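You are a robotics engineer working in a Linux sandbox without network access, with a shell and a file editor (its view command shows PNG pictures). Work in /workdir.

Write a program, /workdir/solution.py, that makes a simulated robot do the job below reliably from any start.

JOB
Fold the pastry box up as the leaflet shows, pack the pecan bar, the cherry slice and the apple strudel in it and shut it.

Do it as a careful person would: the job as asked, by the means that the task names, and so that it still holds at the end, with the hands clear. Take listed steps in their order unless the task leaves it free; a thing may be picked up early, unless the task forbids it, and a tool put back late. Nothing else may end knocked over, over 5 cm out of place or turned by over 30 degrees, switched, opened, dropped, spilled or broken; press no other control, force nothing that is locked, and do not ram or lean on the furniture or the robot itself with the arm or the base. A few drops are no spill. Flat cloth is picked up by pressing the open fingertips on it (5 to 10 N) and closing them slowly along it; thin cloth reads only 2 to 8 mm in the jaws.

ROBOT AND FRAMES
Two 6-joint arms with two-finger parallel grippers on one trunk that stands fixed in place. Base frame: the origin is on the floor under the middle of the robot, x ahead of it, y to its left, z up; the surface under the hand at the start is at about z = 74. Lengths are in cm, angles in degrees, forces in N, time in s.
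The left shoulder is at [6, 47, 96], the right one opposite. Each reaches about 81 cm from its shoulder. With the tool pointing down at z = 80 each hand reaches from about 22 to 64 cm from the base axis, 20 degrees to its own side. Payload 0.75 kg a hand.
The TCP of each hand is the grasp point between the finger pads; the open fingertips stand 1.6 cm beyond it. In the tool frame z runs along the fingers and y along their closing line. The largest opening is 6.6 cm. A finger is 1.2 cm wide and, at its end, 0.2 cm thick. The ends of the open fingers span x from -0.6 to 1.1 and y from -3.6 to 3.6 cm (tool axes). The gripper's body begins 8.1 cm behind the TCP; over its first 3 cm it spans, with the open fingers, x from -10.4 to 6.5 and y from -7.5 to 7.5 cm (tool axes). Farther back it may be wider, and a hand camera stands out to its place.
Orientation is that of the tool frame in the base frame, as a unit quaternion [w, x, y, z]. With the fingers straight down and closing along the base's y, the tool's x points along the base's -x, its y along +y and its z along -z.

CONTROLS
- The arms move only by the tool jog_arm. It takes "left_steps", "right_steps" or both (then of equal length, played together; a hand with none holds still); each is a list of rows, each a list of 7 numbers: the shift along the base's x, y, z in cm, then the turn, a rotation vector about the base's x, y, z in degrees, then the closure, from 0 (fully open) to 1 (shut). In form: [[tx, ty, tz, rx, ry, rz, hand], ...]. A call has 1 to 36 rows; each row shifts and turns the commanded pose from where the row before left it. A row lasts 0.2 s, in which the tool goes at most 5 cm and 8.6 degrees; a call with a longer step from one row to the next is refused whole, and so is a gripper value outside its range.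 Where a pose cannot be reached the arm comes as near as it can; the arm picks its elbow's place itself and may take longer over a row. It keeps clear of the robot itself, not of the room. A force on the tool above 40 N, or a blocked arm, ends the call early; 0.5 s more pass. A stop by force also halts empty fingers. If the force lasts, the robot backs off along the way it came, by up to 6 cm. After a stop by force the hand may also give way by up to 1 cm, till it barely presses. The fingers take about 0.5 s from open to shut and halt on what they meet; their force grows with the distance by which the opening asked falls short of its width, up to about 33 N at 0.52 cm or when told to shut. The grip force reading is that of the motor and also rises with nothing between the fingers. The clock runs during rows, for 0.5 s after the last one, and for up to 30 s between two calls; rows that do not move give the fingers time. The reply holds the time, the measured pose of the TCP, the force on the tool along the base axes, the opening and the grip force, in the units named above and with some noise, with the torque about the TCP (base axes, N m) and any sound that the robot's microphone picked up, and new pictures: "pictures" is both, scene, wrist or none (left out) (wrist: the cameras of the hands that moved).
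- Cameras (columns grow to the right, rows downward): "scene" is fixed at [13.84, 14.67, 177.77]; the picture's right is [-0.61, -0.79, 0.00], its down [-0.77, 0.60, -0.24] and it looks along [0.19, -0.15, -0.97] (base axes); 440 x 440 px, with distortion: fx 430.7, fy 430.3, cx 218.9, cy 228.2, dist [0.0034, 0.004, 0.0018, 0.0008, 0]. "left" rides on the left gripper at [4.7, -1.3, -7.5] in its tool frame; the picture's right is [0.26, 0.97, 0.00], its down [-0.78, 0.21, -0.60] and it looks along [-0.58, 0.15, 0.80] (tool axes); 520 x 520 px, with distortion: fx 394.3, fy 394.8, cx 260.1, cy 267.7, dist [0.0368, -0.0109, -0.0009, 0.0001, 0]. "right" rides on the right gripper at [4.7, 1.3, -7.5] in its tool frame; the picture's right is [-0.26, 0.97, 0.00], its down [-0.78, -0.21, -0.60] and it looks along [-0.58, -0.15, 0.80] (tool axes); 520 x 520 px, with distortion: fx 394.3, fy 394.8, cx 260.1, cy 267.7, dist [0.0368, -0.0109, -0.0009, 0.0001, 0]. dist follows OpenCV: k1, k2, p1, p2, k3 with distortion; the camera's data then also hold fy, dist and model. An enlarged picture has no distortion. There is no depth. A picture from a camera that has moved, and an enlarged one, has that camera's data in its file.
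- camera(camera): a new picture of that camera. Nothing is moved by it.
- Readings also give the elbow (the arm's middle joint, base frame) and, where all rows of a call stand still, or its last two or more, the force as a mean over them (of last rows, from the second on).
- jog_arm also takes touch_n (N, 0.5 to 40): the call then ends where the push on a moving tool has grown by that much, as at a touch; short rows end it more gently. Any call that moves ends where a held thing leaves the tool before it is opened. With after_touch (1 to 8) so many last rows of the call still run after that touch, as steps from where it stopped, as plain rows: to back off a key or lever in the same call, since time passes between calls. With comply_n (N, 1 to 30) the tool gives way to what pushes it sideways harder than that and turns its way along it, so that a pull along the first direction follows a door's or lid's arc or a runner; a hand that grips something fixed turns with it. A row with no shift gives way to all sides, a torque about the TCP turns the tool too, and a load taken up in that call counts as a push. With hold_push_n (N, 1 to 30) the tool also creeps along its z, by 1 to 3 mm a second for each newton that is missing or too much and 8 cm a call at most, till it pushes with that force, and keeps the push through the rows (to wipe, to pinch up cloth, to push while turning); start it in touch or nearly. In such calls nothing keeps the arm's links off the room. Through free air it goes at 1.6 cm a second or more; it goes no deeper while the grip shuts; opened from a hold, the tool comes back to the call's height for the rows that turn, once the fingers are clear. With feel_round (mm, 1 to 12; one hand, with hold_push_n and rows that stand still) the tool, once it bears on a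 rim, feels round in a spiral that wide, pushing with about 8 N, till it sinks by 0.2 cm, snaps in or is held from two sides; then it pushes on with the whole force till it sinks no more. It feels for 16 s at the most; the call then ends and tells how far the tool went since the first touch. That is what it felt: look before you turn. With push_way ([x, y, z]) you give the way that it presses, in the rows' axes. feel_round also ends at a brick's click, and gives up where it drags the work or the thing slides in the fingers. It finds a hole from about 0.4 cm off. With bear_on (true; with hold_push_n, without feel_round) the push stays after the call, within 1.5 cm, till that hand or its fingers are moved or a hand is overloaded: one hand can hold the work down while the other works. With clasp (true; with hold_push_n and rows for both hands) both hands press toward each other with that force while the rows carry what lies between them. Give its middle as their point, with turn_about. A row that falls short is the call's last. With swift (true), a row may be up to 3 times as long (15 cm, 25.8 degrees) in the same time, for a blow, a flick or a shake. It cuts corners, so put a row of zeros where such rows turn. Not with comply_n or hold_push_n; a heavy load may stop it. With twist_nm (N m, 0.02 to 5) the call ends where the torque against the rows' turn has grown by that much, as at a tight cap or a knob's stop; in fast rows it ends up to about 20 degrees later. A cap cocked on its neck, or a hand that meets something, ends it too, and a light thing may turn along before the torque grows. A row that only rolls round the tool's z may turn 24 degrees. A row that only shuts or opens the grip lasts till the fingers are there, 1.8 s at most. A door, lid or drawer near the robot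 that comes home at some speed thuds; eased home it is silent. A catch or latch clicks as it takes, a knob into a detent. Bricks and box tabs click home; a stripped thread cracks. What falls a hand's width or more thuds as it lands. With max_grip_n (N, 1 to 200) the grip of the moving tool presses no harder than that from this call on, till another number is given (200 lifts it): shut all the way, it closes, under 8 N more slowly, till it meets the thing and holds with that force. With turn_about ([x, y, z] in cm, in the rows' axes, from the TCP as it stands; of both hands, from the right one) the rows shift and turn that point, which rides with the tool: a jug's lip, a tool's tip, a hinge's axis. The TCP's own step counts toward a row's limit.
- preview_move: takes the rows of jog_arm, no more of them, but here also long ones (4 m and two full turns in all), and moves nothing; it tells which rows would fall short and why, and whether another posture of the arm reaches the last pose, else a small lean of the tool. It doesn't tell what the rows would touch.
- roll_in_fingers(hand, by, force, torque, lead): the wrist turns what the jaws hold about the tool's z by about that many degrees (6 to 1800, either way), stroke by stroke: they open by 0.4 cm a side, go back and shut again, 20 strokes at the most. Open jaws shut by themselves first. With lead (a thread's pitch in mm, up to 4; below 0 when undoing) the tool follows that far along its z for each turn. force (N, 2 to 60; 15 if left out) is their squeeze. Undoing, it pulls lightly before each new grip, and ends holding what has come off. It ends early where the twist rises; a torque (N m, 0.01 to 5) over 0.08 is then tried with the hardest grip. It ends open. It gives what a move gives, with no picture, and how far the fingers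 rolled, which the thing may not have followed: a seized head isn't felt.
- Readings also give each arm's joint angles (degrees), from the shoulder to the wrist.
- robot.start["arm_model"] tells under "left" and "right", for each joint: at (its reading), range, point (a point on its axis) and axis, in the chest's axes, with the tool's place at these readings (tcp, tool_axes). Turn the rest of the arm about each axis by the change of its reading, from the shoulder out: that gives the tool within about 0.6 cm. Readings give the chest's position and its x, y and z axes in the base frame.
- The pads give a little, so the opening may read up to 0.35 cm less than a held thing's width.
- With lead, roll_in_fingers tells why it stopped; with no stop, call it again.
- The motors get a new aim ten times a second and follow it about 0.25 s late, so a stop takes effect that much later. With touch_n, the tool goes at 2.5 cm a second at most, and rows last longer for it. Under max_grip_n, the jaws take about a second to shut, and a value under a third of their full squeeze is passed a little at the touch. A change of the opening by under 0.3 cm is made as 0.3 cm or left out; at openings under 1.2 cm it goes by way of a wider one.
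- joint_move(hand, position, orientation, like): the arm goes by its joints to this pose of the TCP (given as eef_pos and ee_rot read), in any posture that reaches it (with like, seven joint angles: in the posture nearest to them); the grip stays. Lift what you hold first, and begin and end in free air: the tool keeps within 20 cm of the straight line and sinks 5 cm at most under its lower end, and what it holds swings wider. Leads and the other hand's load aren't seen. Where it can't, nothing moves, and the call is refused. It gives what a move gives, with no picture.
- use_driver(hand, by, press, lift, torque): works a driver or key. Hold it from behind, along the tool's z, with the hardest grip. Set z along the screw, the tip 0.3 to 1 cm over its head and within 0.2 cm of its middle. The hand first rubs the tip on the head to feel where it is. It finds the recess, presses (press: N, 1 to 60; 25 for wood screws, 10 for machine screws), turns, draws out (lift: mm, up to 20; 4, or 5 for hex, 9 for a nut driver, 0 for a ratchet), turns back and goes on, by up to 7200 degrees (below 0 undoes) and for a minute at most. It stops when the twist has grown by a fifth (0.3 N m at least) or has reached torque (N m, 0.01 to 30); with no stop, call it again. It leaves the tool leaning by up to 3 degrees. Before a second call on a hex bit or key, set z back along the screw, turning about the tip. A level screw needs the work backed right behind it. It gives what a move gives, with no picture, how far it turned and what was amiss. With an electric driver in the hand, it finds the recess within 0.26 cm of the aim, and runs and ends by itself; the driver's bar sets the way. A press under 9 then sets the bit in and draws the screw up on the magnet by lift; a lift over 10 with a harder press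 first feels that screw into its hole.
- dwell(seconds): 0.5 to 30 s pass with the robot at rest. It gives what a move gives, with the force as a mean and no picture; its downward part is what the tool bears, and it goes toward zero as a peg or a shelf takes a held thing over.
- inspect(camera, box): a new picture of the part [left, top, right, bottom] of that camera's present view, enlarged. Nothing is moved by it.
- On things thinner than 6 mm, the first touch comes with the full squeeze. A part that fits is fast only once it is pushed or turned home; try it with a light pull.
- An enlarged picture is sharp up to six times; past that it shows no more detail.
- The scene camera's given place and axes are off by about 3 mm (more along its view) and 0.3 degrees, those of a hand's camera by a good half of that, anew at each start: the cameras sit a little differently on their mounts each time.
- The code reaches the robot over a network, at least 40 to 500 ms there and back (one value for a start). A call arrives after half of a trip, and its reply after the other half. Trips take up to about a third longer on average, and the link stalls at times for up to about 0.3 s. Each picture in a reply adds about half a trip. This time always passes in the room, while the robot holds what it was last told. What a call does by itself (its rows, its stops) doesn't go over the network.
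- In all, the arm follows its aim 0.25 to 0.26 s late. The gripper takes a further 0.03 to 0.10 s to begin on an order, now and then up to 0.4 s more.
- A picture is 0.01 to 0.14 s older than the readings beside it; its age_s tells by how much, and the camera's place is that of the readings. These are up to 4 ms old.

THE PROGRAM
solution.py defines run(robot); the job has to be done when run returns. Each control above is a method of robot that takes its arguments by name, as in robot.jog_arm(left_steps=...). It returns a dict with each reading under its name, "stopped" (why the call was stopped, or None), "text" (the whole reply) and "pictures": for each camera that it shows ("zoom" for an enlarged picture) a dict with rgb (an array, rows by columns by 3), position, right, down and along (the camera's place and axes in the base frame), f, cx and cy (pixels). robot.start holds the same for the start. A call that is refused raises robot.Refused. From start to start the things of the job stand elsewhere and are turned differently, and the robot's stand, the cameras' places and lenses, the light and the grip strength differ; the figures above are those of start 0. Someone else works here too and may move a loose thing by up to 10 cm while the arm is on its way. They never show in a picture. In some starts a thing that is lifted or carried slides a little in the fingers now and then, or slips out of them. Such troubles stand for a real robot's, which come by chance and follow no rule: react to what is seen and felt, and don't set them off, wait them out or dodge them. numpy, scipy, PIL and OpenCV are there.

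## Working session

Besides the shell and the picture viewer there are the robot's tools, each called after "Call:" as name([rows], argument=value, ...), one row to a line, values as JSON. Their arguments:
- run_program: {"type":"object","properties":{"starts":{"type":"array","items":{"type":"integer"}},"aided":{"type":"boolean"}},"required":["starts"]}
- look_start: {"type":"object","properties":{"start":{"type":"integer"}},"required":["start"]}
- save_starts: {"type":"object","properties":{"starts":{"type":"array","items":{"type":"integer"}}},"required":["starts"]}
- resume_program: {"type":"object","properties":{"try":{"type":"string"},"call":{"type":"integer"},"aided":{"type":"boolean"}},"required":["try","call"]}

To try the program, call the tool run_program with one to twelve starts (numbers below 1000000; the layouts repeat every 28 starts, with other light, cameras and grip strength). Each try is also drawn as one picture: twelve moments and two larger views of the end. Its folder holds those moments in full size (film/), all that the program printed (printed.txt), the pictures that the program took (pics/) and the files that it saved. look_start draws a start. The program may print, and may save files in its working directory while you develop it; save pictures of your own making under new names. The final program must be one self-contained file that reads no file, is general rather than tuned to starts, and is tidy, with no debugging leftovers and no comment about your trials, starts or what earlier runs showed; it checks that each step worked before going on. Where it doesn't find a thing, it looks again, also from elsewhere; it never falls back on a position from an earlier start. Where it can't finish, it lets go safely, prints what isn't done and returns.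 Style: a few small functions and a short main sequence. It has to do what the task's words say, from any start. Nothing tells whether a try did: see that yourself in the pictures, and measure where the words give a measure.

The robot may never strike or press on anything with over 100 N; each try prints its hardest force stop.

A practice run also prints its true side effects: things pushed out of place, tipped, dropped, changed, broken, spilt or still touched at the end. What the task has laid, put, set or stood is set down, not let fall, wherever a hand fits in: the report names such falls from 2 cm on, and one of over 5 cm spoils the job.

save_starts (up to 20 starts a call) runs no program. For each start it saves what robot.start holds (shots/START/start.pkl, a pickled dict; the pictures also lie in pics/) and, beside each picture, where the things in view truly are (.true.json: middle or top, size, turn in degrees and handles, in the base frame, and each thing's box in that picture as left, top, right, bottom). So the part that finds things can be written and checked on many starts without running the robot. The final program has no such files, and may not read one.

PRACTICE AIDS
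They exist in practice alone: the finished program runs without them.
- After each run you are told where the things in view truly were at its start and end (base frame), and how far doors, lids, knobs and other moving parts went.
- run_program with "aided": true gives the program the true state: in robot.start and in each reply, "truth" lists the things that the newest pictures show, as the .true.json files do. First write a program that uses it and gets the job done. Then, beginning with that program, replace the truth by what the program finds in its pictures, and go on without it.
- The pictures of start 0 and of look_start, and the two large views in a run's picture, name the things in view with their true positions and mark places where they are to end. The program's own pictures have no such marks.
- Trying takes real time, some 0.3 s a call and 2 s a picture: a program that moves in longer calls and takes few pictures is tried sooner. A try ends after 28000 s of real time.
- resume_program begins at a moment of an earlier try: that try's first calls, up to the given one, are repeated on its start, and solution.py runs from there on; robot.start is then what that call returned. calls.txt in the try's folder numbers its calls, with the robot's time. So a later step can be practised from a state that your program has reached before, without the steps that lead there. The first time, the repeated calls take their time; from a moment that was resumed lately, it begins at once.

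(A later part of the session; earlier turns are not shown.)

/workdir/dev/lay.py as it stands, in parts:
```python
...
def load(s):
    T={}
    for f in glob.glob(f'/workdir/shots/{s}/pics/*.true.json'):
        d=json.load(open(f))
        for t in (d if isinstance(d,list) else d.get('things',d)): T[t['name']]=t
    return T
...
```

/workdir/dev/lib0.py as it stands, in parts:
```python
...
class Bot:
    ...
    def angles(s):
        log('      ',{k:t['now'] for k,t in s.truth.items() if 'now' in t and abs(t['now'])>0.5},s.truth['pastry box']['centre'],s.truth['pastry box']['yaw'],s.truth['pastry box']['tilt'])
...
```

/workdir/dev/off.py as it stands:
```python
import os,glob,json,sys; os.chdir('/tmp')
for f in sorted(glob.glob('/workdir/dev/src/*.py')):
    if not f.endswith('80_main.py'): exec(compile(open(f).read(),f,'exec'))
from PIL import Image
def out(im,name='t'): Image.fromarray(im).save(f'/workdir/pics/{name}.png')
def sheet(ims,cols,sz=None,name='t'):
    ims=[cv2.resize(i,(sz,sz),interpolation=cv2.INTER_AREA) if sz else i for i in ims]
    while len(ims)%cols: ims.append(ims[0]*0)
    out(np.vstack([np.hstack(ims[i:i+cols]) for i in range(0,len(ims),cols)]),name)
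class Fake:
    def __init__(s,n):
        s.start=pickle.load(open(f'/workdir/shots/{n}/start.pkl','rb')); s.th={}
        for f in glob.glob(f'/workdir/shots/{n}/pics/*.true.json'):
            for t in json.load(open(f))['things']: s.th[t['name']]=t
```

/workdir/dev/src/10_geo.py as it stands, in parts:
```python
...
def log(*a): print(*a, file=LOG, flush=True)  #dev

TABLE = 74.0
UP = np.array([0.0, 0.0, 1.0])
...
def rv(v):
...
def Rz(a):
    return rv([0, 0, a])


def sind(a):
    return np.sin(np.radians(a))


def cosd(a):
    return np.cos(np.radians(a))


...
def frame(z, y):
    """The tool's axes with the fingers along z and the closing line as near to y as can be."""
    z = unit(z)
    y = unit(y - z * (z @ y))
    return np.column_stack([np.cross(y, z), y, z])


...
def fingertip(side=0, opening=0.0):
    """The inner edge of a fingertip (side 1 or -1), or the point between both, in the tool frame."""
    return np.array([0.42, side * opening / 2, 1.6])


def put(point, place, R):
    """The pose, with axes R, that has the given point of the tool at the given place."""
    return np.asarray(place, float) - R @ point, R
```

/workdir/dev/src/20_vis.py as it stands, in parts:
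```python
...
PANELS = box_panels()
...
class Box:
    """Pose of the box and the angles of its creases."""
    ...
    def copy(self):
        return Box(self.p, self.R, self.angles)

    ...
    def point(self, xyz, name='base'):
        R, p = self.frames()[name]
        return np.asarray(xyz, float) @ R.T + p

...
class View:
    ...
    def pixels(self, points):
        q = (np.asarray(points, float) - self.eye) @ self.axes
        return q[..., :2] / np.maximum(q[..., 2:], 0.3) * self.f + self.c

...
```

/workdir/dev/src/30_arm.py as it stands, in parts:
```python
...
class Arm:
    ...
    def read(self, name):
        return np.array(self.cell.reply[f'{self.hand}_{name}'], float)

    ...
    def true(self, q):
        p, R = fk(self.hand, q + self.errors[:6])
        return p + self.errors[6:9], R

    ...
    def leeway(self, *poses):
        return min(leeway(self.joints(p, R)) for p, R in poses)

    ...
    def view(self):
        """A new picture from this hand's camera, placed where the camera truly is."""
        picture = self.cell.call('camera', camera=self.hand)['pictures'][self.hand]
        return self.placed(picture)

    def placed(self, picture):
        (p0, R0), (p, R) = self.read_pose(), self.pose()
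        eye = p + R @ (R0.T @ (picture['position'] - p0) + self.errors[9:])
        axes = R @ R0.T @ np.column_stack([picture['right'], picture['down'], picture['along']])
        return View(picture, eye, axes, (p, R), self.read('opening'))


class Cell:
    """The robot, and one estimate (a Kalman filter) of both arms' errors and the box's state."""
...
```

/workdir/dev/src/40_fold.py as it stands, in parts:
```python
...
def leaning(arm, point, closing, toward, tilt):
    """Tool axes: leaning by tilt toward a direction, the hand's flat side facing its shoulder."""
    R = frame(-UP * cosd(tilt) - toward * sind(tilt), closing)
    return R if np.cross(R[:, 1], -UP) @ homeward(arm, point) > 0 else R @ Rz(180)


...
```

View /workdir/pics/t.png

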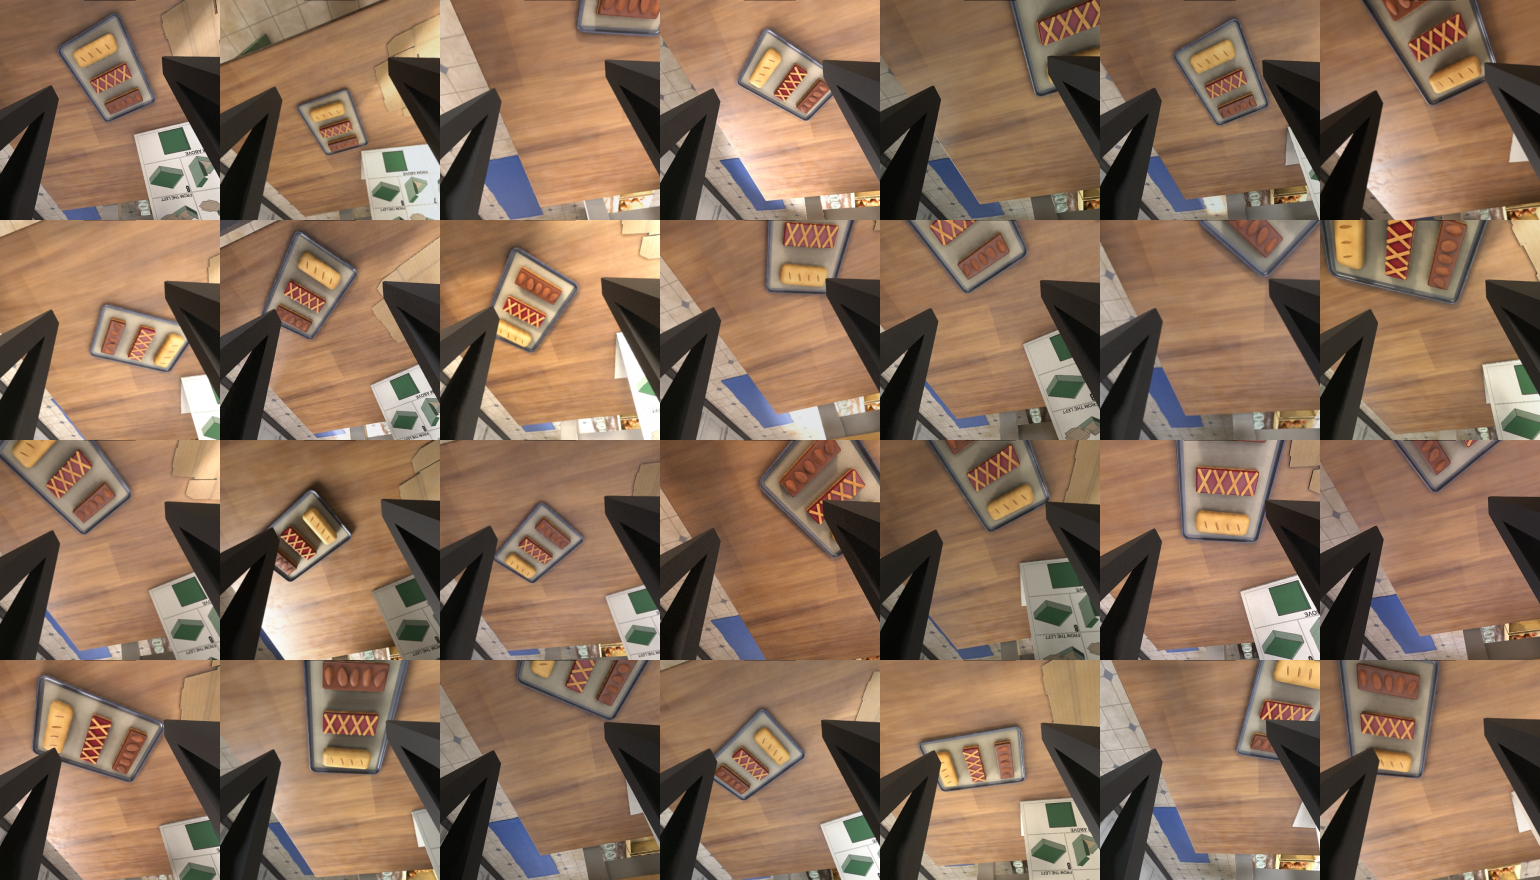

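```bash
cd /workdir/dev; cat > t.py <<'E'
exec(open('/workdir/dev/off.py').read())
PX=4
def plan(view,z,x0=10,y0=-60,n=70):
    g=np.stack([*np.meshgrid(x0+np.arange(n*PX)/PX,y0+np.arange(n*PX)/PX,indexing='ij'),np.full((n*PX,)*2,z)],-1)
    uv=np.float32(view.pixels(g))
    return cv2.remap(cv2.GaussianBlur(view.rgb,(0,0),0.8),uv[...,0],uv[...,1],cv2.INTER_LINEAR), cv2.remap(view.clear,uv[...,0],uv[...,1],cv2.INTER_NEAREST)
ims=[]
for n in range(28):
    f=Fake(n); c=Cell(f); v=c.right.placed(f.start['pictures']['right'])
    tr={t['name']:t for t in json.load(open(glob.glob(f'/workdir/shots/{n}/pics/*right.true.json')[0]))['things']}
    L=np.log(cv2.GaussianBlur(np.float32(v.rgb),(0,0),1)+8); F=np.dstack([L[...,0]-L[...,1],L[...,1]-L[...,2],L.mean(2)])
    ref=np.median(F[v.clear>0],0); s=f'{n:2d} {ref.round(2)}'
    for k in ('pecan bar','cherry slice','apple strudel'):
        if k in tr:
            b=[x for kk,x in tr[k].items() if 'box' in kk][0]; l,t,r,bt=b
            cx,cy=int((l+r)/2),int((t+bt)/2); h=int(max(r-l,bt-t)/9)
            if min(l,t)>2 and max(r,bt)<517 and v.clear[cy,cx]:
                P=F[cy-h:cy+h,cx-h:cx+h].reshape(-1,3)-ref; s+=f' {k[:3]} {P.mean(0).round(2)} sd{P[:,0].std():.2f}'
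    print(s)
E
python3 t.py
```

```text
 0 [0.26 0.22 4.81] pec [ 0.16 -0.04 -0.26] sd0.05 che [ 0.2  -0.05 -0.08] sd0.08 app [0.01 0.26 0.24] sd0.02
 1 [0.25 0.29 4.87] pec [ 0.16 -0.03 -0.41] sd0.06 che [ 0.21 -0.06 -0.21] sd0.10 app [0.01 0.25 0.15] sd0.03Traceback (most recent call last):
  File "/workdir/dev/t.py", line 15, in <module>
    b=[x for kk,x in tr[k].items() if 'box' in kk][0]; l,t,r,bt=b
      ~~~~~~~~~~~~~~~~~~~~~~~~~~~~~~~~~~~~~~~~~~~~^^^
IndexError: list index out of range
```

```bash
cd /workdir/dev; sed -i "s/        if k in tr:/        if k in tr and any('box' in kk for kk in tr[k]):/" t.py; python3 t.py | sed 's/  */ /g'; python3 -c "
import json,glob
print([t for t in json.load(open(glob.glob('/workdir/shots/0/pics/*right.true.json')[0]))['things'] if t['name'] in ('pecan bar','box leaflet','baking tray')])"
```

```text
 0 [0.26 0.22 4.81] pec [ 0.16 -0.04 -0.26] sd0.05 che [ 0.2 -0.05 -0.08] sd0.08 app [0.01 0.26 0.24] sd0.02
 1 [0.25 0.29 4.87] pec [ 0.16 -0.03 -0.41] sd0.06 che [ 0.21 -0.06 -0.21] sd0.10 app [0.01 0.25 0.15] sd0.03
 2 [0.29 0.28 4.98]
 3 [0.25 0.21 5.09] pec [ 0.21 0.02 -0.4 ] sd0.03 che [ 0.42 -0.01 -0.36] sd0.28 app [-0.07 0.23 0.19] sd0.06
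 4 [0.23 0.27 4.72]
 5 [0.24 0.24 4.71] pec [ 0.15 -0.04 -0.26] sd0.06 che [ 0.2 -0.04 -0.08] sd0.10 app [-0.01 0.25 0.28] sd0.03
 6 [0.28 0.27 4.78] che [ 0.44 0. -0.36] sd0.32 app [0.04 0.29 0.16] sd0.03
 7 [0.26 0.27 5.07] pec [ 0.17 -0.03 -0.25] sd0.05 che [ 0.12 -0.06 -0.01] sd0.06 app [-0.11 0.16 0.25] sd0.05
 8 [0.27 0.25 4.9 ] pec [ 0.18 -0.02 -0.37] sd0.04 che [ 0.25 -0.05 -0.18] sd0.15 app [-0.01 0.22 0.22] sd0.03
 9 [0.29 0.32 5.05] pec [ 0.27 0.08 -0.38] sd0.03 che [ 0.43 0. -0.34] sd0.31 app [-0.15 0.16 0.27] sd0.07
10 [0.28 0.25 4.92] app [-0.02 0.23 0.16] sd0.03
11 [0.24 0.24 4.86] pec [ 0.17 -0.02 -0.28] sd0.06
12 [0.25 0.23 4.84]
13 [0.26 0.3 4.84]
14 [0.26 0.23 4.96] pec [ 0.18 -0.01 -0.34] sd0.05 che [ 0.2 -0.01 -0.22] sd0.08
15 [0.25 0.29 4.82] pec [ 0.15 -0.05 -0.57] sd0.11 che [ 0.41 -0.06 -0.27] sd0.34 app [-0. 0.21 0.23] sd0.03
16 [0.25 0.22 4.84] pec [ 0.16 -0.05 -0.28] sd0.06 che [ 0.2 -0.04 -0.13] sd0.08 app [0.01 0.28 0.21] sd0.02
17 [0.34 0.32 4.7 ]
18 [0.24 0.26 4.73] che [ 0.28 -0. -0.26] sd0.16 app [0.03 0.28 0.17] sd0.02
19 [0.26 0.2 4.93] che [ 0.22 -0.06 -0.11] sd0.10 app [0.01 0.27 0.24] sd0.03
20 [0.28 0.18 4.86]
21 [0.27 0.26 4.94] pec [ 0.21 0.02 -0.35] sd0.03 che [ 0.42 -0.02 -0.35] sd0.31 app [-0.01 0.22 0.23] sd0.04
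22 [0.23 0.24 4.93] che [ 0.28 -0.04 -0.23] sd0.16 app [0.01 0.27 0.13] sd0.02
23 [0.24 0.22 4.76]
24 [0.22 0.21 4.87] pec [ 0.2 -0.01 -0.39] sd0.04 che [ 0.19 -0.04 -0.07] sd0.07 app [0.01 0.24 0.22] sd0.02
25 [0.24 0.28 4.99] pec [ 0.19 -0. -0.23] sd0.04 che [ 0.19 -0.02 -0.06] sd0.08 app [-0.03 0.23 0.25] sd0.04
26 [0.24 0.22 4.93] che [ 0.22 -0.02 -0.19] sd0.14
27 [0.26 0.25 4.96] pec [ 0.17 -0.03 -0.48] sd0.07 che [ 0.2 -0.03 -0.18] sd0.08 app [0.03 0.27 0.1 ] sd0.03
[{'name': 'pecan bar', 'centre': [49.4, -17.7, 75.6], 'size': [3.8, 10.0, 2.4], 'yaw': -166.0, 'tilt': 0, 'foot_top_z': [74.4, 76.8], 'box': [246, 205, 338, 271]}]
```

```bash
cd /workdir/dev; cat > t.py <<'E'
exec(open('/workdir/dev/off.py').read())
def tints(rgb):
    r,g,b=cv2.split(np.log(cv2.GaussianBlur(np.float32(rgb),(0,0),0.8)+8)); return np.dstack([r-g,g-b,g])
def plan(view,z,c,half=14,PX=5):
    t=np.arange(-half*PX,half*PX)/PX
    g=np.stack([*np.meshgrid(c[0]+t,c[1]+t,indexing='ij'),np.full((len(t),)*2,z)],-1)
    uv=np.float32(view.pixels(g))
    return [cv2.remap(a,uv[...,0],uv[...,1],cv2.INTER_LINEAR) for a in (view.rgb,tints(view.rgb),view.clear)]
ramp=lambda x,a,b: np.clip((x-a)/(b-a),0,1)
ims=[]
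for n in (0,1,3,5,6,7,9,15,16,21,24,25,27,19,22):
    f=Fake(n); c=Cell(f); v=c.right.placed(f.start['pictures']['right'])
    ref=np.median(tints(v.rgb)[v.clear>0],0)
    rgb,T,cl=plan(v,75.6,f.th['cherry slice']['centre']); red,yel,g=cv2.split(T-ref)
    R=ramp(red,0.05,0.13); Y=ramp(yel,0.05,0.13)*ramp(red,-0.3,-0.2)
    Lt=ramp(g-cv2.GaussianBlur(g,(0,0),2.5),0.03,0.15)*ramp(red+yel,-0.05,0.05)
    ims+= [rgb,np.uint8(np.dstack([R,Y,Lt])*255*cl[...,None])]
sheet(ims,10,150)
E
python3 t.py
```

```text
(no output)
```

View /workdir/pics/t.png

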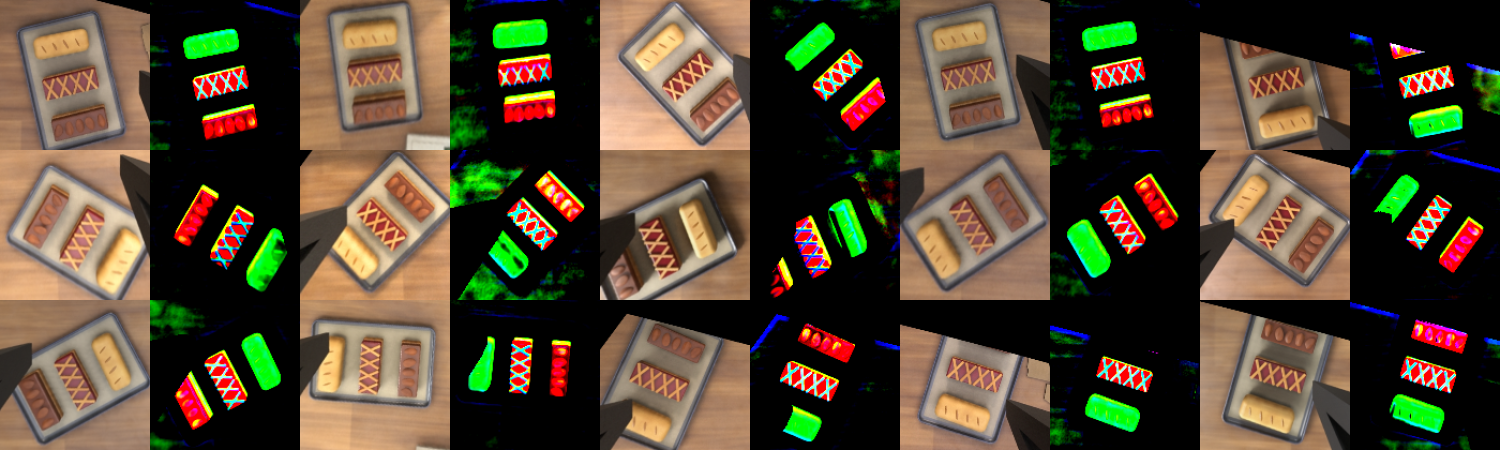

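```bash
cd /workdir/dev; cat > src/25_pastry.py <<'E'
# ---------------------------------------------------------------- the pastries and how they are seen
PASTRIES = {'pecan bar': 2.4, 'cherry slice': 2.3, 'apple strudel': 2.8}
GRID = 0.25


def ramp(x, low, high):
    return np.clip((x - low) / (high - low), 0, 1)


def tints(view):
    """Redness, yellowness and brightness of each pixel."""
    r, g, b = cv2.split(np.log(cv2.GaussianBlur(np.float32(view.rgb), (0, 0), 0.8) + 8))
    return np.dstack([r - g, g - b, g])


def stencil(yaw, margin):
    """A pastry's outline, grown by a margin, with its short axis along yaw."""
    ticks = np.arange(-28, 29) * GRID
    across, along = np.abs(np.dstack(np.meshgrid(ticks, ticks, indexing='ij')) @ Rz(yaw)[:2, :2]).transpose(2, 0, 1)
    return np.float32(ramp(np.minimum(1.95 - across, 5 - along) + margin, -GRID / 2, GRID / 2))


def spot(view, wood, name, centre, reach):
    """How well a pastry is seen within reach of centre (0 to 1), its middle and the turn of its short axis."""
    ticks = np.arange(-reach - 7, reach + 7, GRID)
    points = centre + np.dstack([*np.meshgrid(ticks, ticks, indexing='ij'), np.zeros((len(ticks),) * 2)])
    u, v = np.float32(view.pixels(points)).transpose(2, 0, 1)
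    red, yellow, light = cv2.split(cv2.remap(tints(view) - wood, u, v, cv2.INTER_LINEAR))
    clear = np.float32(cv2.remap(view.clear, u, v, cv2.INTER_NEAREST))
    lattice = ramp(light - cv2.GaussianBlur(light, (0, 0), 2), 0.03, 0.15) * ramp(red + yellow, -0.05, 0.05) * clear
    baked = ramp(red, 0.05, 0.13)
    like = clear * {'pecan bar': baked, 'cherry slice': np.maximum(baked, lattice), 'apple strudel':
                    ramp(yellow - red, 0.08, 0.18) * ramp(yellow, 0, 0.08) * ramp(red, -0.3, -0.2)}[name]
    found = []
    for yaw in range(0, 180, 2):
        body = stencil(yaw, 0)
        ring, core = stencil(yaw, 0.8) - body, stencil(yaw, -0.6)
        score = cv2.filter2D(like, -1, body / body.sum() - 0.6 * ring / ring.sum())
        score += 0.4 * cv2.filter2D(1 - clear, -1, body / body.sum())
        latticed = ramp(cv2.filter2D(lattice, -1, core / core.sum()), 0.12, 0.24)
        score -= 0.5 * (1 - latticed if name == 'cherry slice' else latticed)
        i = np.unravel_index(score.argmax(), score.shape)
        found.append((score[i], points[i], yaw, cv2.filter2D(lattice, -1, core / core.sum())[i]))
    return max(found, key=lambda f: f[0])


E
cat > t.py <<'E'
exec(open('/workdir/dev/off.py').read())
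for n in range(28):
    f=Fake(n); c=Cell(f); v=c.right.placed(f.start['pictures']['right'])
    wood=np.median(tints(v)[v.clear>0],0); s=f'{n:2d}'; t0=time.time()
    for k in PASTRIES:
        sc,p,yaw,lat=spot(v,wood,k,np.array([43,-26,75.6]),24); t=f.th.get(k)
        s+=f' | {sc:.2f} l{lat:.2f} '+(f"{p[0]-t['centre'][0]:.1f},{p[1]-t['centre'][1]:.1f},{(yaw-t['yaw']+90)%180-90:.0f}" if t else '-')
    print(s)
print(time.time()-t0)
E
python3 t.py; ls ../runs/063_start15/pics
```

```text
 0 | 0.79 l0.09 1.6,-1.1,0 | 0.88 l0.41 1.5,-1.0,0 | 0.88 l0.11 1.4,-0.9,0
 1 | 0.70 l0.06 -1.5,0.6,11 | 0.79 l0.31 -1.4,-0.2,7 | 0.78 l0.09 -0.2,-0.7,7
 2 | 0.50 l0.09 2.5,-3.2,-1 | 0.68 l0.27 8.1,-4.3,-5 | 0.40 l0.00 -17.5,-35.6,17
 3 | 0.51 l0.11 -4.1,6.3,7 | 0.91 l0.47 0.1,2.2,3 | 0.87 l0.11 0.5,2.1,3
 4 | 0.44 l0.11 3.9,3.9,-86 | 0.88 l0.41 -0.3,0.4,2 | 0.45 l0.06 -0.7,5.8,0
 5 | 0.72 l0.07 -0.6,-1.8,0 | 0.88 l0.40 -0.3,-1.4,-2 | 0.88 l0.12 -0.1,-1.2,-2
 6 | 0.53 l0.09 1.4,-0.1,1 | 0.93 l0.48 1.1,0.2,3 | 0.80 l0.11 1.6,0.4,3
 7 | 0.76 l0.08 1.5,1.0,3 | 0.78 l0.36 1.5,1.6,3 | 0.70 l0.07 3.0,1.1,9
 8 | 0.65 l0.12 2.5,0.8,17 | 0.88 l0.45 1.5,0.4,7 | 0.60 l0.15 1.9,0.8,7
 9 | 0.45 l0.12 2.8,4.0,3 | 0.92 l0.25 -5.4,6.4,1 | 0.66 l0.02 -0.2,1.7,-5
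10 | 0.43 l0.12 2.7,0.1,-77 | 0.91 l0.39 -2.1,-0.7,7 | 0.79 l0.13 -1.5,0.0,9
11 | 0.72 l0.06 -0.8,-0.9,1 | 0.56 l0.24 -0.0,-1.4,-10 | 0.40 l-0.00 -13.2,-30.6,-15
12 | 0.61 l0.13 0.0,1.1,-8 | 0.43 l0.25 -0.8,-22.6,34 | 0.40 l-0.00 -20.4,-46.2,48
13 | 0.72 l0.15 -0.2,0.8,2 | 0.85 l0.42 -0.4,0.7,2 | 0.46 l0.13 2.9,-1.6,-4
14 | 0.86 l0.11 1.2,-1.3,3 | 0.91 l0.40 1.2,-1.6,1 | 0.54 l0.11 -0.2,-5.8,85
15 | 0.50 l0.02 4.8,-2.5,-5 | 0.78 l0.43 3.9,-2.4,-5 | 0.52 l0.12 4.3,-3.1,15
16 | 0.80 l0.04 0.1,-0.1,-2 | 0.82 l0.39 -0.2,-0.4,-4 | 0.74 l0.08 0.1,-1.3,-4
17 | 0.55 l0.12 -1.5,3.1,3 | 0.89 l0.27 -5.4,-4.6,3 | 0.40 l0.00 2.0,-3.4,-87
18 | 0.47 l0.05 -1.4,-4.8,-87 | 0.94 l0.45 0.7,-0.5,3 | 0.83 l0.13 1.0,-0.3,3
19 | 0.40 l-0.00 -23.0,-47.5,15 | 0.94 l0.41 -0.2,-0.1,-3 | 0.76 l0.13 -0.1,-0.8,-1
20 | 0.61 l0.12 -0.4,-0.4,-5 | 0.27 l0.22 -1.1,-22.4,67 | 0.40 l-0.00 -18.0,-29.2,69
21 | 0.44 l0.12 -1.5,-0.4,15 | 0.92 l0.27 3.6,6.8,1 | 0.83 l0.12 -0.7,0.8,1
22 | 0.54 l0.12 -2.0,4.6,88 | 0.91 l0.29 -7.2,2.8,0 | 0.77 l0.09 -0.1,0.5,-4
23 | 0.68 l0.10 0.4,-1.1,2 | 0.67 l0.24 1.1,-1.2,-2 | 0.53 l0.11 1.4,-1.1,-4
24 | 0.61 l0.13 1.5,-0.5,2 | 0.82 l0.39 0.9,0.1,0 | 0.85 l0.12 0.8,0.1,0
25 | 0.66 l0.07 -1.5,-1.1,-5 | 0.90 l0.37 -2.0,-0.9,-4 | 0.76 l0.12 -2.2,-0.8,-3
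26 | 0.51 l0.03 0.6,1.9,-8 | 0.73 l0.31 0.5,2.8,-6 | 0.49 l0.13 0.9,1.4,8
27 | 0.83 l0.10 0.8,-2.6,-1 | 0.84 l0.42 1.0,-3.0,1 | 0.61 l0.06 1.2,-2.7,-1
2.5562636852264404
673_left.json
673_left.png
678_right.json
678_right.png
680_right.json
680_right.png
681_right.json
681_right.png
685_right.json
685_right.png
692_right.json
692_right.png
703_right.json
703_right.png
704_right.json
704_right.png
709_right.json
709_right.png
716_right.json
716_right.png
727_right.json
727_right.png
728_right.json
728_right.png
733_right.json
733_right.png
739_right.json
739_right.png
749_right.json
749_right.png
753_right.json
753_right.png
```

```bash
cd /workdir/dev; python3 - <<'E'
s=open('src/25_pastry.py').read()
s=s.replace("""    lattice = ramp(light - cv2.GaussianBlur(light, (0, 0), 2), 0.03, 0.15) * ramp(red + yellow, -0.05, 0.05) * clear
""","""    hue = yellow - red
    lattice = ramp(hue - cv2.GaussianBlur(hue, (0, 0), 2), 0.02, 0.08) * ramp(light, -0.3, -0.1) * ramp(red + yellow, -0.05, 0.05)
    lattice *= clear
""").replace("ramp(yellow - red, 0.08","ramp(hue, 0.08").replace("0.12, 0.24","0.1, 0.22")
open('src/25_pastry.py','w').write(s)
E
python3 t.py | awk -F'|' '{print $1 "|" $2 "|" $3 "|" $4}'
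```

```text
 0 | 0.79 l0.00 1.6,-1.1,0 | 0.89 l0.48 1.5,-1.0,0 | 0.88 l0.00 1.4,-0.9,0
 1 | 0.70 l0.00 -1.5,0.6,11 | 0.79 l0.35 -1.1,-0.2,11 | 0.78 l0.01 -0.2,-0.7,7
 2 | 0.68 l0.00 1.0,-2.5,-5 | 0.18 l0.00 8.1,-4.3,-5 | 0.40 l-0.00 -17.5,-35.6,17
 3 | 0.86 l0.01 -0.1,2.6,5 | 0.91 l0.43 0.1,2.2,3 | 0.91 l0.03 0.2,2.1,3
 4 | 0.43 l0.08 6.6,7.4,0 | 0.88 l0.41 -0.3,0.4,2 | 0.45 l0.03 -0.7,5.8,0
 5 | 0.72 l0.01 -0.6,-1.8,0 | 0.88 l0.46 -0.3,-1.4,0 | 0.88 l0.01 -0.1,-1.2,-2
 6 | 0.53 l-0.00 1.4,-0.1,1 | 0.93 l0.45 1.1,0.2,3 | 0.81 l0.01 1.4,0.4,3
 7 | 0.76 l0.00 1.5,1.0,3 | 0.79 l0.43 1.5,1.6,5 | 0.70 l0.03 3.0,1.1,9
 8 | 0.79 l0.00 2.0,1.0,3 | 0.89 l0.47 1.5,0.4,7 | 0.88 l0.03 0.9,0.1,7
 9 | 0.94 l0.03 -0.2,1.0,1 | 0.82 l0.42 -0.4,1.4,1 | 0.66 l0.01 -0.2,1.7,-5
10 | 0.40 l-0.00 -23.3,-26.7,25 | 0.92 l0.44 -2.1,-0.7,7 | 0.85 l0.01 -1.5,0.0,7
11 | 0.72 l0.00 -0.8,-0.9,1 | 0.61 l0.22 -0.3,-1.1,-6 | 0.40 l0.00 -13.2,-30.6,-15
12 | 0.66 l0.00 0.3,1.1,-6 | 0.16 l0.00 5.5,-4.1,-6 | 0.40 l-0.00 -20.4,-46.2,48
13 | 0.89 l0.02 -0.8,1.1,2 | 0.85 l0.38 -0.4,0.7,2 | 0.72 l0.07 -0.1,0.4,-2
14 | 0.86 l0.00 1.2,-1.3,3 | 0.91 l0.41 1.2,-1.6,1 | 0.69 l0.06 1.5,-2.3,-1
15 | 0.50 l0.00 4.8,-2.5,-5 | 0.78 l0.38 3.9,-2.4,-5 | 0.85 l0.05 3.3,-2.1,-1
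16 | 0.80 l0.00 0.1,-0.1,-2 | 0.82 l0.43 -0.2,-0.4,-4 | 0.74 l0.02 0.1,-1.3,-4
17 | 0.89 l0.03 1.0,-0.9,3 | 0.67 l0.23 0.6,-0.9,1 | 0.40 l-0.00 2.0,-3.4,-87
18 | 0.47 l0.00 -1.4,-4.8,-87 | 0.94 l0.45 0.7,-0.5,3 | 0.86 l0.01 0.8,-0.3,3
19 | 0.40 l-0.00 -23.0,-47.5,15 | 0.94 l0.46 -0.2,-0.1,-3 | 0.83 l0.01 -0.1,-0.6,-3
20 | 0.66 l0.00 0.1,-0.4,1 | 0.16 l0.00 3.1,-7.1,1 | 0.40 l0.00 -18.0,-29.2,69
21 | 0.92 l0.01 -0.8,0.9,1 | 0.92 l0.42 -0.6,0.8,1 | 0.83 l0.06 -0.7,0.8,1
22 | 0.91 l0.01 -0.0,0.6,0 | 0.89 l0.45 -0.2,0.5,0 | 0.77 l0.02 -0.1,0.5,-4
23 | 0.68 l0.00 0.4,-1.1,2 | 0.69 l0.24 0.9,-1.2,2 | 0.53 l0.04 1.4,-1.1,-4
24 | 0.76 l0.00 1.5,0.2,-4 | 0.81 l0.46 0.9,0.1,0 | 0.85 l0.01 0.8,0.1,0
25 | 0.66 l0.01 -1.5,-1.1,-5 | 0.91 l0.42 -2.0,-0.9,-4 | 0.78 l0.03 -2.0,-0.8,-5
26 | 0.51 l0.00 0.6,1.9,-8 | 0.73 l0.31 0.5,2.8,-6 | 0.85 l0.07 0.9,3.4,-4
27 | 0.83 l0.00 0.8,-2.6,-1 | 0.84 l0.44 1.0,-3.0,1 | 0.61 l0.03 1.2,-2.7,-1
2.467261791229248|||
```

```bash
cd /workdir/dev; cat > t.py <<'E'
exec(open('/workdir/dev/off.py').read())
c=Cell(Fake(15)); L,Rr=c.left,c.right
def ear(arm,box,name):
    sx, sy = np.sign(PANELS[name][3][0]); out, end = sx*box.R[:,0], sy*box.R[:,1]
    corner=box.point([8.4*sx,8.6*sy,0])
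    st=[(-2.6,3,3.7,1.2),(-9.1,-3.5,-0.6,1.2),(-1.7,3.9,5.4,2),(-0.6,0.6,-2.8,2),(-3.2,2.4,4,8)]
    best=[]
    for tilt in (26,34,42):
        R=leaning(arm,corner,out,end,tilt)
        best.append(arm.leeway(*[put(fingertip(),corner+(i+o)/2*out+b*end+z*UP,R) for i,o,b,z in st]))
    return max(best)
def roll(arm,box,asides):
    box,(X,Y,_)=box.copy(),box.R.T; box.angles['inner']=26
    edge=box.point([3,-18.4,0],'inner'); low=np.array([*edge[:2],TABLE+.7]); st=[(low-1.3*Y,36,.3)]
    for front,top,inner,tilt,behind in ((66,9,46,30,-14),(80,12,84,30,-10.1),(90,58,116,4,-9.2)):
        box.angles.update(front=front,top=top,inner=inner); tip=box.point([3,-17.6,0],'inner'); st.append((tip,tilt,1))
    r=[]
    for a in asides:
        up=leaning(arm,edge,Y,-X,a)
        r.append(arm.leeway(*[put(fingertip(),t,rv(ti*X)@up) for t,ti,o in st]))
    return max(r),asides[int(np.argmax(r))]
def tab(box):
    X,Y,_=box.R.T; toward=cosd(60)*Y-sind(60)*X; R=frame(-UP*cosd(44)-toward*sind(44),-toward); p=box.point([-6.2,-8.5,5.2])
    return L.leeway(put(fingertip(),p,R),put(fingertip(),p+2*UP-9*R[:,2],R))
for y in (8,11.5,14,16,18,20):
  for yaw in (-20,0,15,30):
    s=f'y{y} yaw{yaw}: '
    for x in (35,37.5,40):
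        b=Box([x,y,TABLE],Rz(yaw))
        s+=f" x{x}: BE{min(ear(L,b,n+' back ear') for n in('left','right')):.0f} FE{min(ear(Rr,b,n+' front ear') for n in('left','right')):.0f} roll{roll(Rr,b,[0,8,16])[0]:.0f}/{roll(Rr,b,[0,8,16,24,32])[0]:.0f} tab{tab(b):.0f} |"
    print(s)
E
python3 t.py
```

```text
y8 yaw-20:  x35: BE24 FE8 roll15/20 tab14 | x37.5: BE20 FE9 roll13/18 tab12 | x40: BE16 FE11 roll12/16 tab9 |
y8 yaw0:  x35: BE19 FE16 roll18/18 tab27 | x37.5: BE20 FE16 roll15/15 tab25 | x40: BE22 FE12 roll13/13 tab23 |
y8 yaw15:  x35: BE9 FE8 roll19/19 tab29 | x37.5: BE10 FE2 roll16/16 tab28 | x40: BE11 FE-9 roll12/16 tab27 |
y8 yaw30:  x35: BE-0 FE-10 roll15/19 tab21 | x37.5: BE-2 FE-10 roll12/17 tab20 | x40: BE-3 FE-10 roll7/17 tab19 |
y11.5 yaw-20:  x35: BE27 FE13 roll12/14 tab14 | x37.5: BE23 FE14 roll10/11 tab10 | x40: BE18 FE15 roll7/8 tab7 |
y11.5 yaw0:  x35: BE21 FE14 roll11/15 tab26 | x37.5: BE22 FE11 roll9/11 tab24 | x40: BE24 FE6 roll7/7 tab22 |
y11.5 yaw15:  x35: BE7 FE-0 roll12/14 tab34 | x37.5: BE13 FE-9 roll8/13 tab33 | x40: BE13 FE-10 roll2/10 tab32 |
y11.5 yaw30:  x35: BE-1 FE-10 roll7/13 tab27 | x37.5: BE-5 FE-10 roll1/14 tab26 | x40: BE1 FE-10 roll-8/11 tab24 |
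y14 yaw-20:  x35: BE28 FE16 roll8/8 tab13 | x37.5: BE24 FE15 roll4/4 tab9 | x40: BE20 FE14 roll-3/-2 tab6 |
y14 yaw0:  x35: BE20 FE11 roll7/12 tab25 | x37.5: BE24 FE6 roll3/9 tab23 | x40: BE25 FE0 roll-6/6 tab21 |
y14 yaw15:  x35: BE6 FE-9 roll5/10 tab35 | x37.5: BE11 FE-10 roll-2/10 tab33 | x40: BE15 FE-10 roll-8/7 tab32 |
y14 yaw30:  x35: BE-5 FE-10 roll-5/12 tab30 | x37.5: BE-2 FE-10 roll-8/9 tab29 | x40: BE1 FE-10 roll-8/5 tab28 |
y16 yaw-20:  x35: BE29 FE14 roll-0/-0 tab12 | x37.5: BE25 FE14 roll-8/-8 tab8 | x40: BE21 FE10 roll-8/-8 tab5 |
y16 yaw0:  x35: BE18 FE7 roll0/6 tab25 | x37.5: BE24 FE2 roll-8/3 tab23 | x40: BE26 FE-9 roll-8/-2 tab20 |
y16 yaw15:  x35: BE8 FE-10 roll-8/8 tab34 | x37.5: BE10 FE-10 roll-8/5 tab32 | x40: BE16 FE-10 roll-8/0 tab30 |
y16 yaw30:  x35: BE-5 FE-10 roll-8/7 tab33 | x37.5: BE-1 FE-10 roll-8/3 tab32 | x40: BE1 FE-10 roll-8/-3 tab30 |
y18 yaw-20:  x35: BE29 FE13 roll-8/-8 tab11 | x37.5: BE26 FE10 roll-8/-8 tab7 | x40: BE22 FE10 roll-8/-8 tab4 |
y18 yaw0:  x35: BE18 FE2 roll-8/-1 tab25 | x37.5: BE22 FE-7 roll-8/-8 tab23 | x40: BE27 FE-10 roll-8/-8 tab20 |
y18 yaw15:  x35: BE9 FE-10 roll-8/2 tab33 | x37.5: BE10 FE-10 roll-8/-3 tab31 | x40: BE15 FE-10 roll-8/-8 tab29 |
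y18 yaw30:  x35: BE-1 FE-10 roll-8/1 tab35 | x37.5: BE1 FE-10 roll-8/-8 tab34 | x40: BE2 FE-10 roll-8/-8 tab33 |
y20 yaw-20:  x35: BE30 FE10 roll-8/-8 tab10 | x37.5: BE26 FE10 roll-8/-8 tab6 | x40: BE22 FE6 roll-8/-8 tab3 |
y20 yaw0:  x35: BE19 FE-6 roll-8/-8 tab25 | x37.5: BE21 FE-10 roll-8/-8 tab23 | x40: BE26 FE-10 roll-8/-8 tab20 |
y20 yaw15:  x35: BE10 FE-10 roll-8/-8 tab32 | x37.5: BE12 FE-10 roll-8/-8 tab30 | x40: BE14 FE-10 roll-8/-8 tab28 |
y20 yaw30:  x35: BE0 FE-10 roll-8/-8 tab38 | x37.5: BE2 FE-10 roll-8/-8 tab36 | x40: BE3 FE-10 roll-12/-9 tab35 |
```

```bash
cd /workdir/runs; grep -h felt 05[0-9]*/log.txt | tr '\n' ' '; echo; sed -n 1,22p 060*/log.txt | cut -c1-170; echo; sed -n 1,24p 062*/log.txt | cut -c1-170; grep -h '====' 050*/log.txt 061*/log.txt | cut -c1-200
```

```text
felt 0.7 felt 0.7 felt 0.67 felt 0.7 
356l -8.8,-2.1,12.3 e3.5,2.8,-0.8 F3,-6,-4 w0.19/0  front=90.5 top=60.8 inner=118.6 left=87.9 LFE=90.0 LBE=93.8 right=87.9 RFE=90.0 RBE=93.7 @37.7,11.6,1 z74.4 tilt2 
357l -11.9,-5.3,13.6 e0.0,-0.0,0.1 F2,-7,-3 w0.19/0   z74.4 tilt2 
358l -11.9,-5.3,13.6 e0.0,-0.0,0.1 F1,-6,-4 w0.19/0   z74.4 tilt2 
359l -6.2,-8.3,6.9 e0.0,-0.0,0.2 F-3,6,4 w0.19/0   z74.4 tilt2 
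360l -6.2,-8.3,6.6 e0.0,-0.0,-0.1 F-1,6,4 w0.19/0   z74.4 tilt2 
361l -6.1,-8.5,5.3 e0.1,-0.2,0.1 F-2,2,3 w0.19/0   z74.4 tilt2 
362r 3.1,-8.3,1.9 e0.1,0.2,0.4 F-4,-7,13 w0.90/10   
==== press call 362 t=692.5 front=90.5 top=60.9 inner=118.6 left=87.9 LFE=90.0 LBE=93.8 right=87.9 RFE=90.0 RBE=93.6 @37.7,11.6,1
363l -6.1,-8.5,5.3 e0.1,-0.2,0.0 F-0,-0,10 w0.13/0   
364l -6.1,-8.5,5.2 e0.1,-0.2,0.0 F-1,-0,10 w0.10/0   
365l -6.0,-8.4,5.1 e0.1,-0.1,-0.1 F0,-1,13 w0.06/0  top=62.3 inner=117.2 
366l -6.0,-8.4,5.1 e0.1,-0.1,-0.1 F-0,-1,13 w0.06/0  top=64.2 inner=115.5 
367l -6.0,-8.3,5.0 e0.2,0.0,-0.2 F-0,2,19 w0.03/0  front=89.8 top=74.4 inner=105.9 left=88.5 right=88.5 
368l -6.0,-8.2,5.0 e0.2,0.0,-0.3 F0,2,18 w0.00/0  top=80.3 inner=100.1  heard: click, click
369l -6.0,-8.2,4.9 e0.2,0.1,-0.3 F1,-0,21 w0.00/0   
370l -6.0,-8.2,4.9 e0.2,0.1,-0.3 F0,-0,22 w0.00/0  inner=99.8 
371l -5.9,-8.1,4.9 e0.2,0.1,-0.3 F1,1,26 w0.00/0  top=81.7 inner=98.8 
372l -6.0,-8.1,4.9 e0.2,0.2,-0.3 F0,2,25 w0.00/0  top=82.7 inner=97.8 
373l -5.9,-8.0,4.8 e0.3,0.3,-0.4 F-0,1,29 w0.00/0  top=91.3 inner=89.3 left=89.3 right=89.3 z74.2 tilt1 
374l -5.9,-8.0,4.8 e0.3,0.3,-0.4 F1,-0,29 w0.00/0   z74.2 tilt1 
376r 3.1,-8.3,1.6 e0.1,0.2,0.1 F4,8,5 w0.93/10   z74.2 tilt1 
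377r 3.1,-8.4,1.5 e0.1,0.1,0.0 F1,0,1 w3.01/0   

343l 0.4,6.0,0.7 e0.5,-0.3,0.4 F-0,1,7 w0.16/0  front=90.6 top=58.4 inner=120.9 left=87.7 LFE=89.9 LBE=93.8 right=87.7 RFE=89.9 RBE=93.7 @37.5,11.3,0 
344l -0.2,6.2,7.2 e-0.0,-0.1,-0.1 F0,-1,-4 w0.19/0  top=60.0 inner=119.4 z74.3 tilt1 
345l -9.5,-2.3,11.9 e2.4,2.6,-1.5 F3,-8,-4 w0.19/0  top=60.8 inner=118.7 z74.4 tilt2 
346l -11.7,-5.0,13.4 e-0.1,0.2,-0.2 F1,-9,-4 w0.19/0   z74.4 tilt2 
347r 2.6,-8.4,1.2 e-0.4,0.1,-0.3 F5,8,11 w0.90/9   
348l -6.4,-8.2,6.2 e-0.2,0.1,-0.1 F-3,5,3 w0.19/0   
349l -6.1,-8.4,6.4 e0.1,-0.1,0.0 F1,-1,3 w0.19/0   
350l -6.1,-8.1,6.2 e0.1,0.2,-0.2 F1,-2,2 w0.19/0   
351l -6.3,-8.3,6.3 e-0.1,0.0,-0.1 F-0,-0,-5 w0.19/0   
352l -6.2,-8.3,5.3 e-0.1,-0.0,0.1 F-2,4,5 w0.19/0   
353l -6.2,-8.4,5.2 e-0.0,-0.1,-0.0 F-1,4,10 w0.10/0   
354l -6.2,-8.4,5.2 e-0.0,-0.1,-0.0 F-0,-1,17 w0.03/0  top=62.2 inner=117.3 z74.3 tilt1 
355l -6.2,-8.3,5.2 e-0.1,-0.1,-0.0 F1,-0,22 w0.00/0  top=64.5 inner=115.2 z74.2 tilt1 
356l -6.2,-8.3,5.1 e-0.1,-0.0,-0.1 F-1,2,23 w0.00/0  top=67.6 inner=112.3 
357l -6.2,-8.3,5.1 e-0.0,0.0,-0.1 F1,3,24 w0.00/0  top=72.0 inner=108.2 
358l -6.2,-8.3,5.0 e-0.0,0.0,-0.2 F0,0,28 w0.00/0  front=89.7 top=76.1 inner=104.2 
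359l -6.2,-8.2,5.0 e-0.0,0.0,-0.2 F0,-0,27 w0.00/0  top=80.2 inner=100.2  heard: click, click
360l -6.2,-8.2,5.0 e-0.0,0.0,-0.2 F-1,1,27 w0.00/0  top=80.8 inner=99.7 
361l -6.2,-8.4,5.0 e-0.0,-0.1,-0.2 F-1,2,2 w0.16/0  top=81.2 inner=99.3 z74.2 tilt1 
362l -6.3,-8.3,7.4 e-0.1,-0.0,-0.3 F3,-8,-9 w0.22/0   @37.6,11.3,2 z75.7 tilt9 
363l -11.7,-5.1,15.7 e-0.0,0.1,-0.0 F3,-8,-5 w0.19/0   @37.6,11.1,0 z74.4 tilt1 
press True
364r 2.8,-8.8,0.7 e-0.2,-0.2,-0.8 F-2,-1,-1 w0.90/7   z74.6 tilt1 
365r 2.8,-8.8,0.5 e-0.2,-0.2,-1.0 F9,15,-2 w0.86/18   z74.3 tilt1 
==== back ears call 281 t=511.9 inner=25.8 left=73.6 LBE=93.9 right=75.4 RBE=93.7 @37.1,11.7,0
==== front ears call 323 t=614.3 inner=25.8 left=73.3 LFE=93.9 LBE=93.9 right=75.5 RFE=94.0 RBE=93.7 @37.3,11.3,0
==== end call 323 t 614.3 inner=25.8 left=73.3 LFE=93.9 LBE=93.9 right=75.5 RFE=94.0 RBE=93.7 @37.3,11.3,0
==== front up call 333 t=635.5 front=86.1 top=8.1 inner=44.4 left=73.3 LFE=93.9 LBE=93.8 right=75.5 RFE=94.0 RBE=93.7 @37.5,11.4,1
==== squeezed call 342 t=657.0 front=90.6 top=57.6 inner=121.6 left=87.6 LFE=89.9 LBE=93.8 right=87.6 RFE=89.9 RBE=93.7 @37.5,11.3,0
==== locked call 366 t=704.5 front=89.5 top=78.8 inner=100.1 left=88.7 LFE=89.6 LBE=93.8 right=88.7 RFE=89.6 RBE=93.6 @37.7,11.3,0
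==== end call 366 t 704.5 front=89.5 top=78.8 inner=100.1 left=88.7 LFE=89.6 LBE=93.8 right=88.7 RFE=89.6 RBE=93.6 @37.7,11.3,0
```

```bash
cd /workdir/runs; sed -n 1,26p 061*/log.txt | cut -c1-170
```

```text
324r 3.1,-19.4,9.5 e0.1,-0.1,-0.2 F8,6,-4 w6.59/0  inner=25.8 left=73.3 LFE=93.9 LBE=93.9 right=75.5 RFE=94.0 RBE=93.7 @37.3,11.3,0 
325r 3.2,-19.5,6.5 e0.2,-0.2,-0.1 F1,1,3 w6.59/0   
326r 3.2,-19.5,6.5 e0.2,-0.2,-0.1 F2,0,3 w0.35/0   
327r 3.3,-19.5,0.6 e0.3,-0.2,0.0 F-4,-4,4 w0.35/0   
328r 3.2,-19.2,0.6 e0.2,0.1,0.0 F-4,-4,3 w0.35/0   
329r 2.9,-19.3,0.4 e-0.1,0.0,-0.2 F6,5,-6 w0.35/0   
330r 2.9,-19.3,0.6 e-0.1,0.0,-0.0 F1,-0,-6 w0.35/0   
331r 3.1,-18.8,0.6 e0.1,-0.5,-0.0 F-9,-11,5 w0.32/0  inner=21.9 
332r 3.7,-17.3,2.2 e0.6,-0.4,0.3 F-1,-6,-1 w0.32/0  top=4.8 inner=44.1 
333r 3.0,-8.8,6.7 e-0.0,0.2,0.7 F-5,-10,3 w4.58/0  front=86.1 top=8.1 inner=44.4 
==== front up call 333 t=635.5 front=86.1 top=8.1 inner=44.4 left=73.3 LFE=93.9 LBE=93.8 right=75.5 RFE=94.0 RBE=93.7 @37.5,11.4,1
334r 2.9,-7.8,5.0 e-0.1,0.3,0.4 F-3,-3,11 w4.67/3  front=88.8 top=12.5 inner=68.2 left=74.3 LFE=100.2 RFE=95.9 
335r 2.9,-7.7,4.7 e-0.1,0.4,0.2 F1,2,14 w4.74/4  front=89.8 top=10.7 inner=74.0 left=75.6 LFE=102.0 right=76.5 RFE=97.3 
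336r 2.9,-7.9,4.2 e-0.1,0.2,-0.3 F1,3,12 w4.74/4  front=87.7 top=10.4 inner=85.2 left=78.8 LFE=100.1 right=78.6 RFE=94.6 
337r 2.9,-8.0,4.1 e-0.1,0.2,-0.5 F-1,-0,12 w4.74/5  top=10.1 inner=88.3 left=79.9 LFE=99.7 right=79.4 RFE=94.0 
338r 2.9,-8.0,3.9 e-0.1,0.1,-0.6 F5,6,13 w4.74/5  front=87.2 top=9.7 inner=92.0 left=81.1 LFE=99.1 right=80.2 RFE=93.3 
339r 2.8,-8.4,2.9 e-0.2,-0.3,-1.7 F5,8,7 w4.74/5  front=86.7 top=10.0 inner=112.3 left=86.3 LFE=92.3 right=84.1 RFE=89.0 
340r 2.6,-8.0,2.0 e-0.4,-0.0,-0.5 F-6,-6,5 w3.46/1  front=90.3 top=11.0 inner=129.2 LFE=89.8 right=86.2 RFE=89.8 
341r 2.6,-8.3,1.5 e-0.4,0.2,0.0 F-7,-11,8 w1.47/4  top=45.9 inner=122.9 left=87.3 right=87.3 
342r 2.6,-8.5,1.3 e-0.4,-0.0,-0.2 F-8,-12,10 w0.83/32  top=57.6 inner=121.6 left=87.6 right=87.6 
roll True
==== squeezed call 342 t=657.0 front=90.6 top=57.6 inner=121.6 left=87.6 LFE=89.9 LBE=93.8 right=87.6 RFE=89.9 RBE=93.7 @37.5,11.3,0
343l 0.4,6.0,0.6 e0.5,-0.3,0.3 F-2,0,7 w0.16/0  top=58.4 inner=120.9 
344l -0.2,6.2,7.2 e-0.0,-0.1,-0.1 F1,-0,-5 w0.19/0  top=60.0 inner=119.4 z74.3 tilt1 
345l -9.6,-2.2,11.9 e2.4,2.6,-1.5 F4,-8,-4 w0.19/0  top=60.8 inner=118.7 z74.4 tilt2 
346l -11.7,-5.0,13.5 e-0.1,0.2,-0.2 F1,-7,-4 w0.19/0   z74.4 tilt2 
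```

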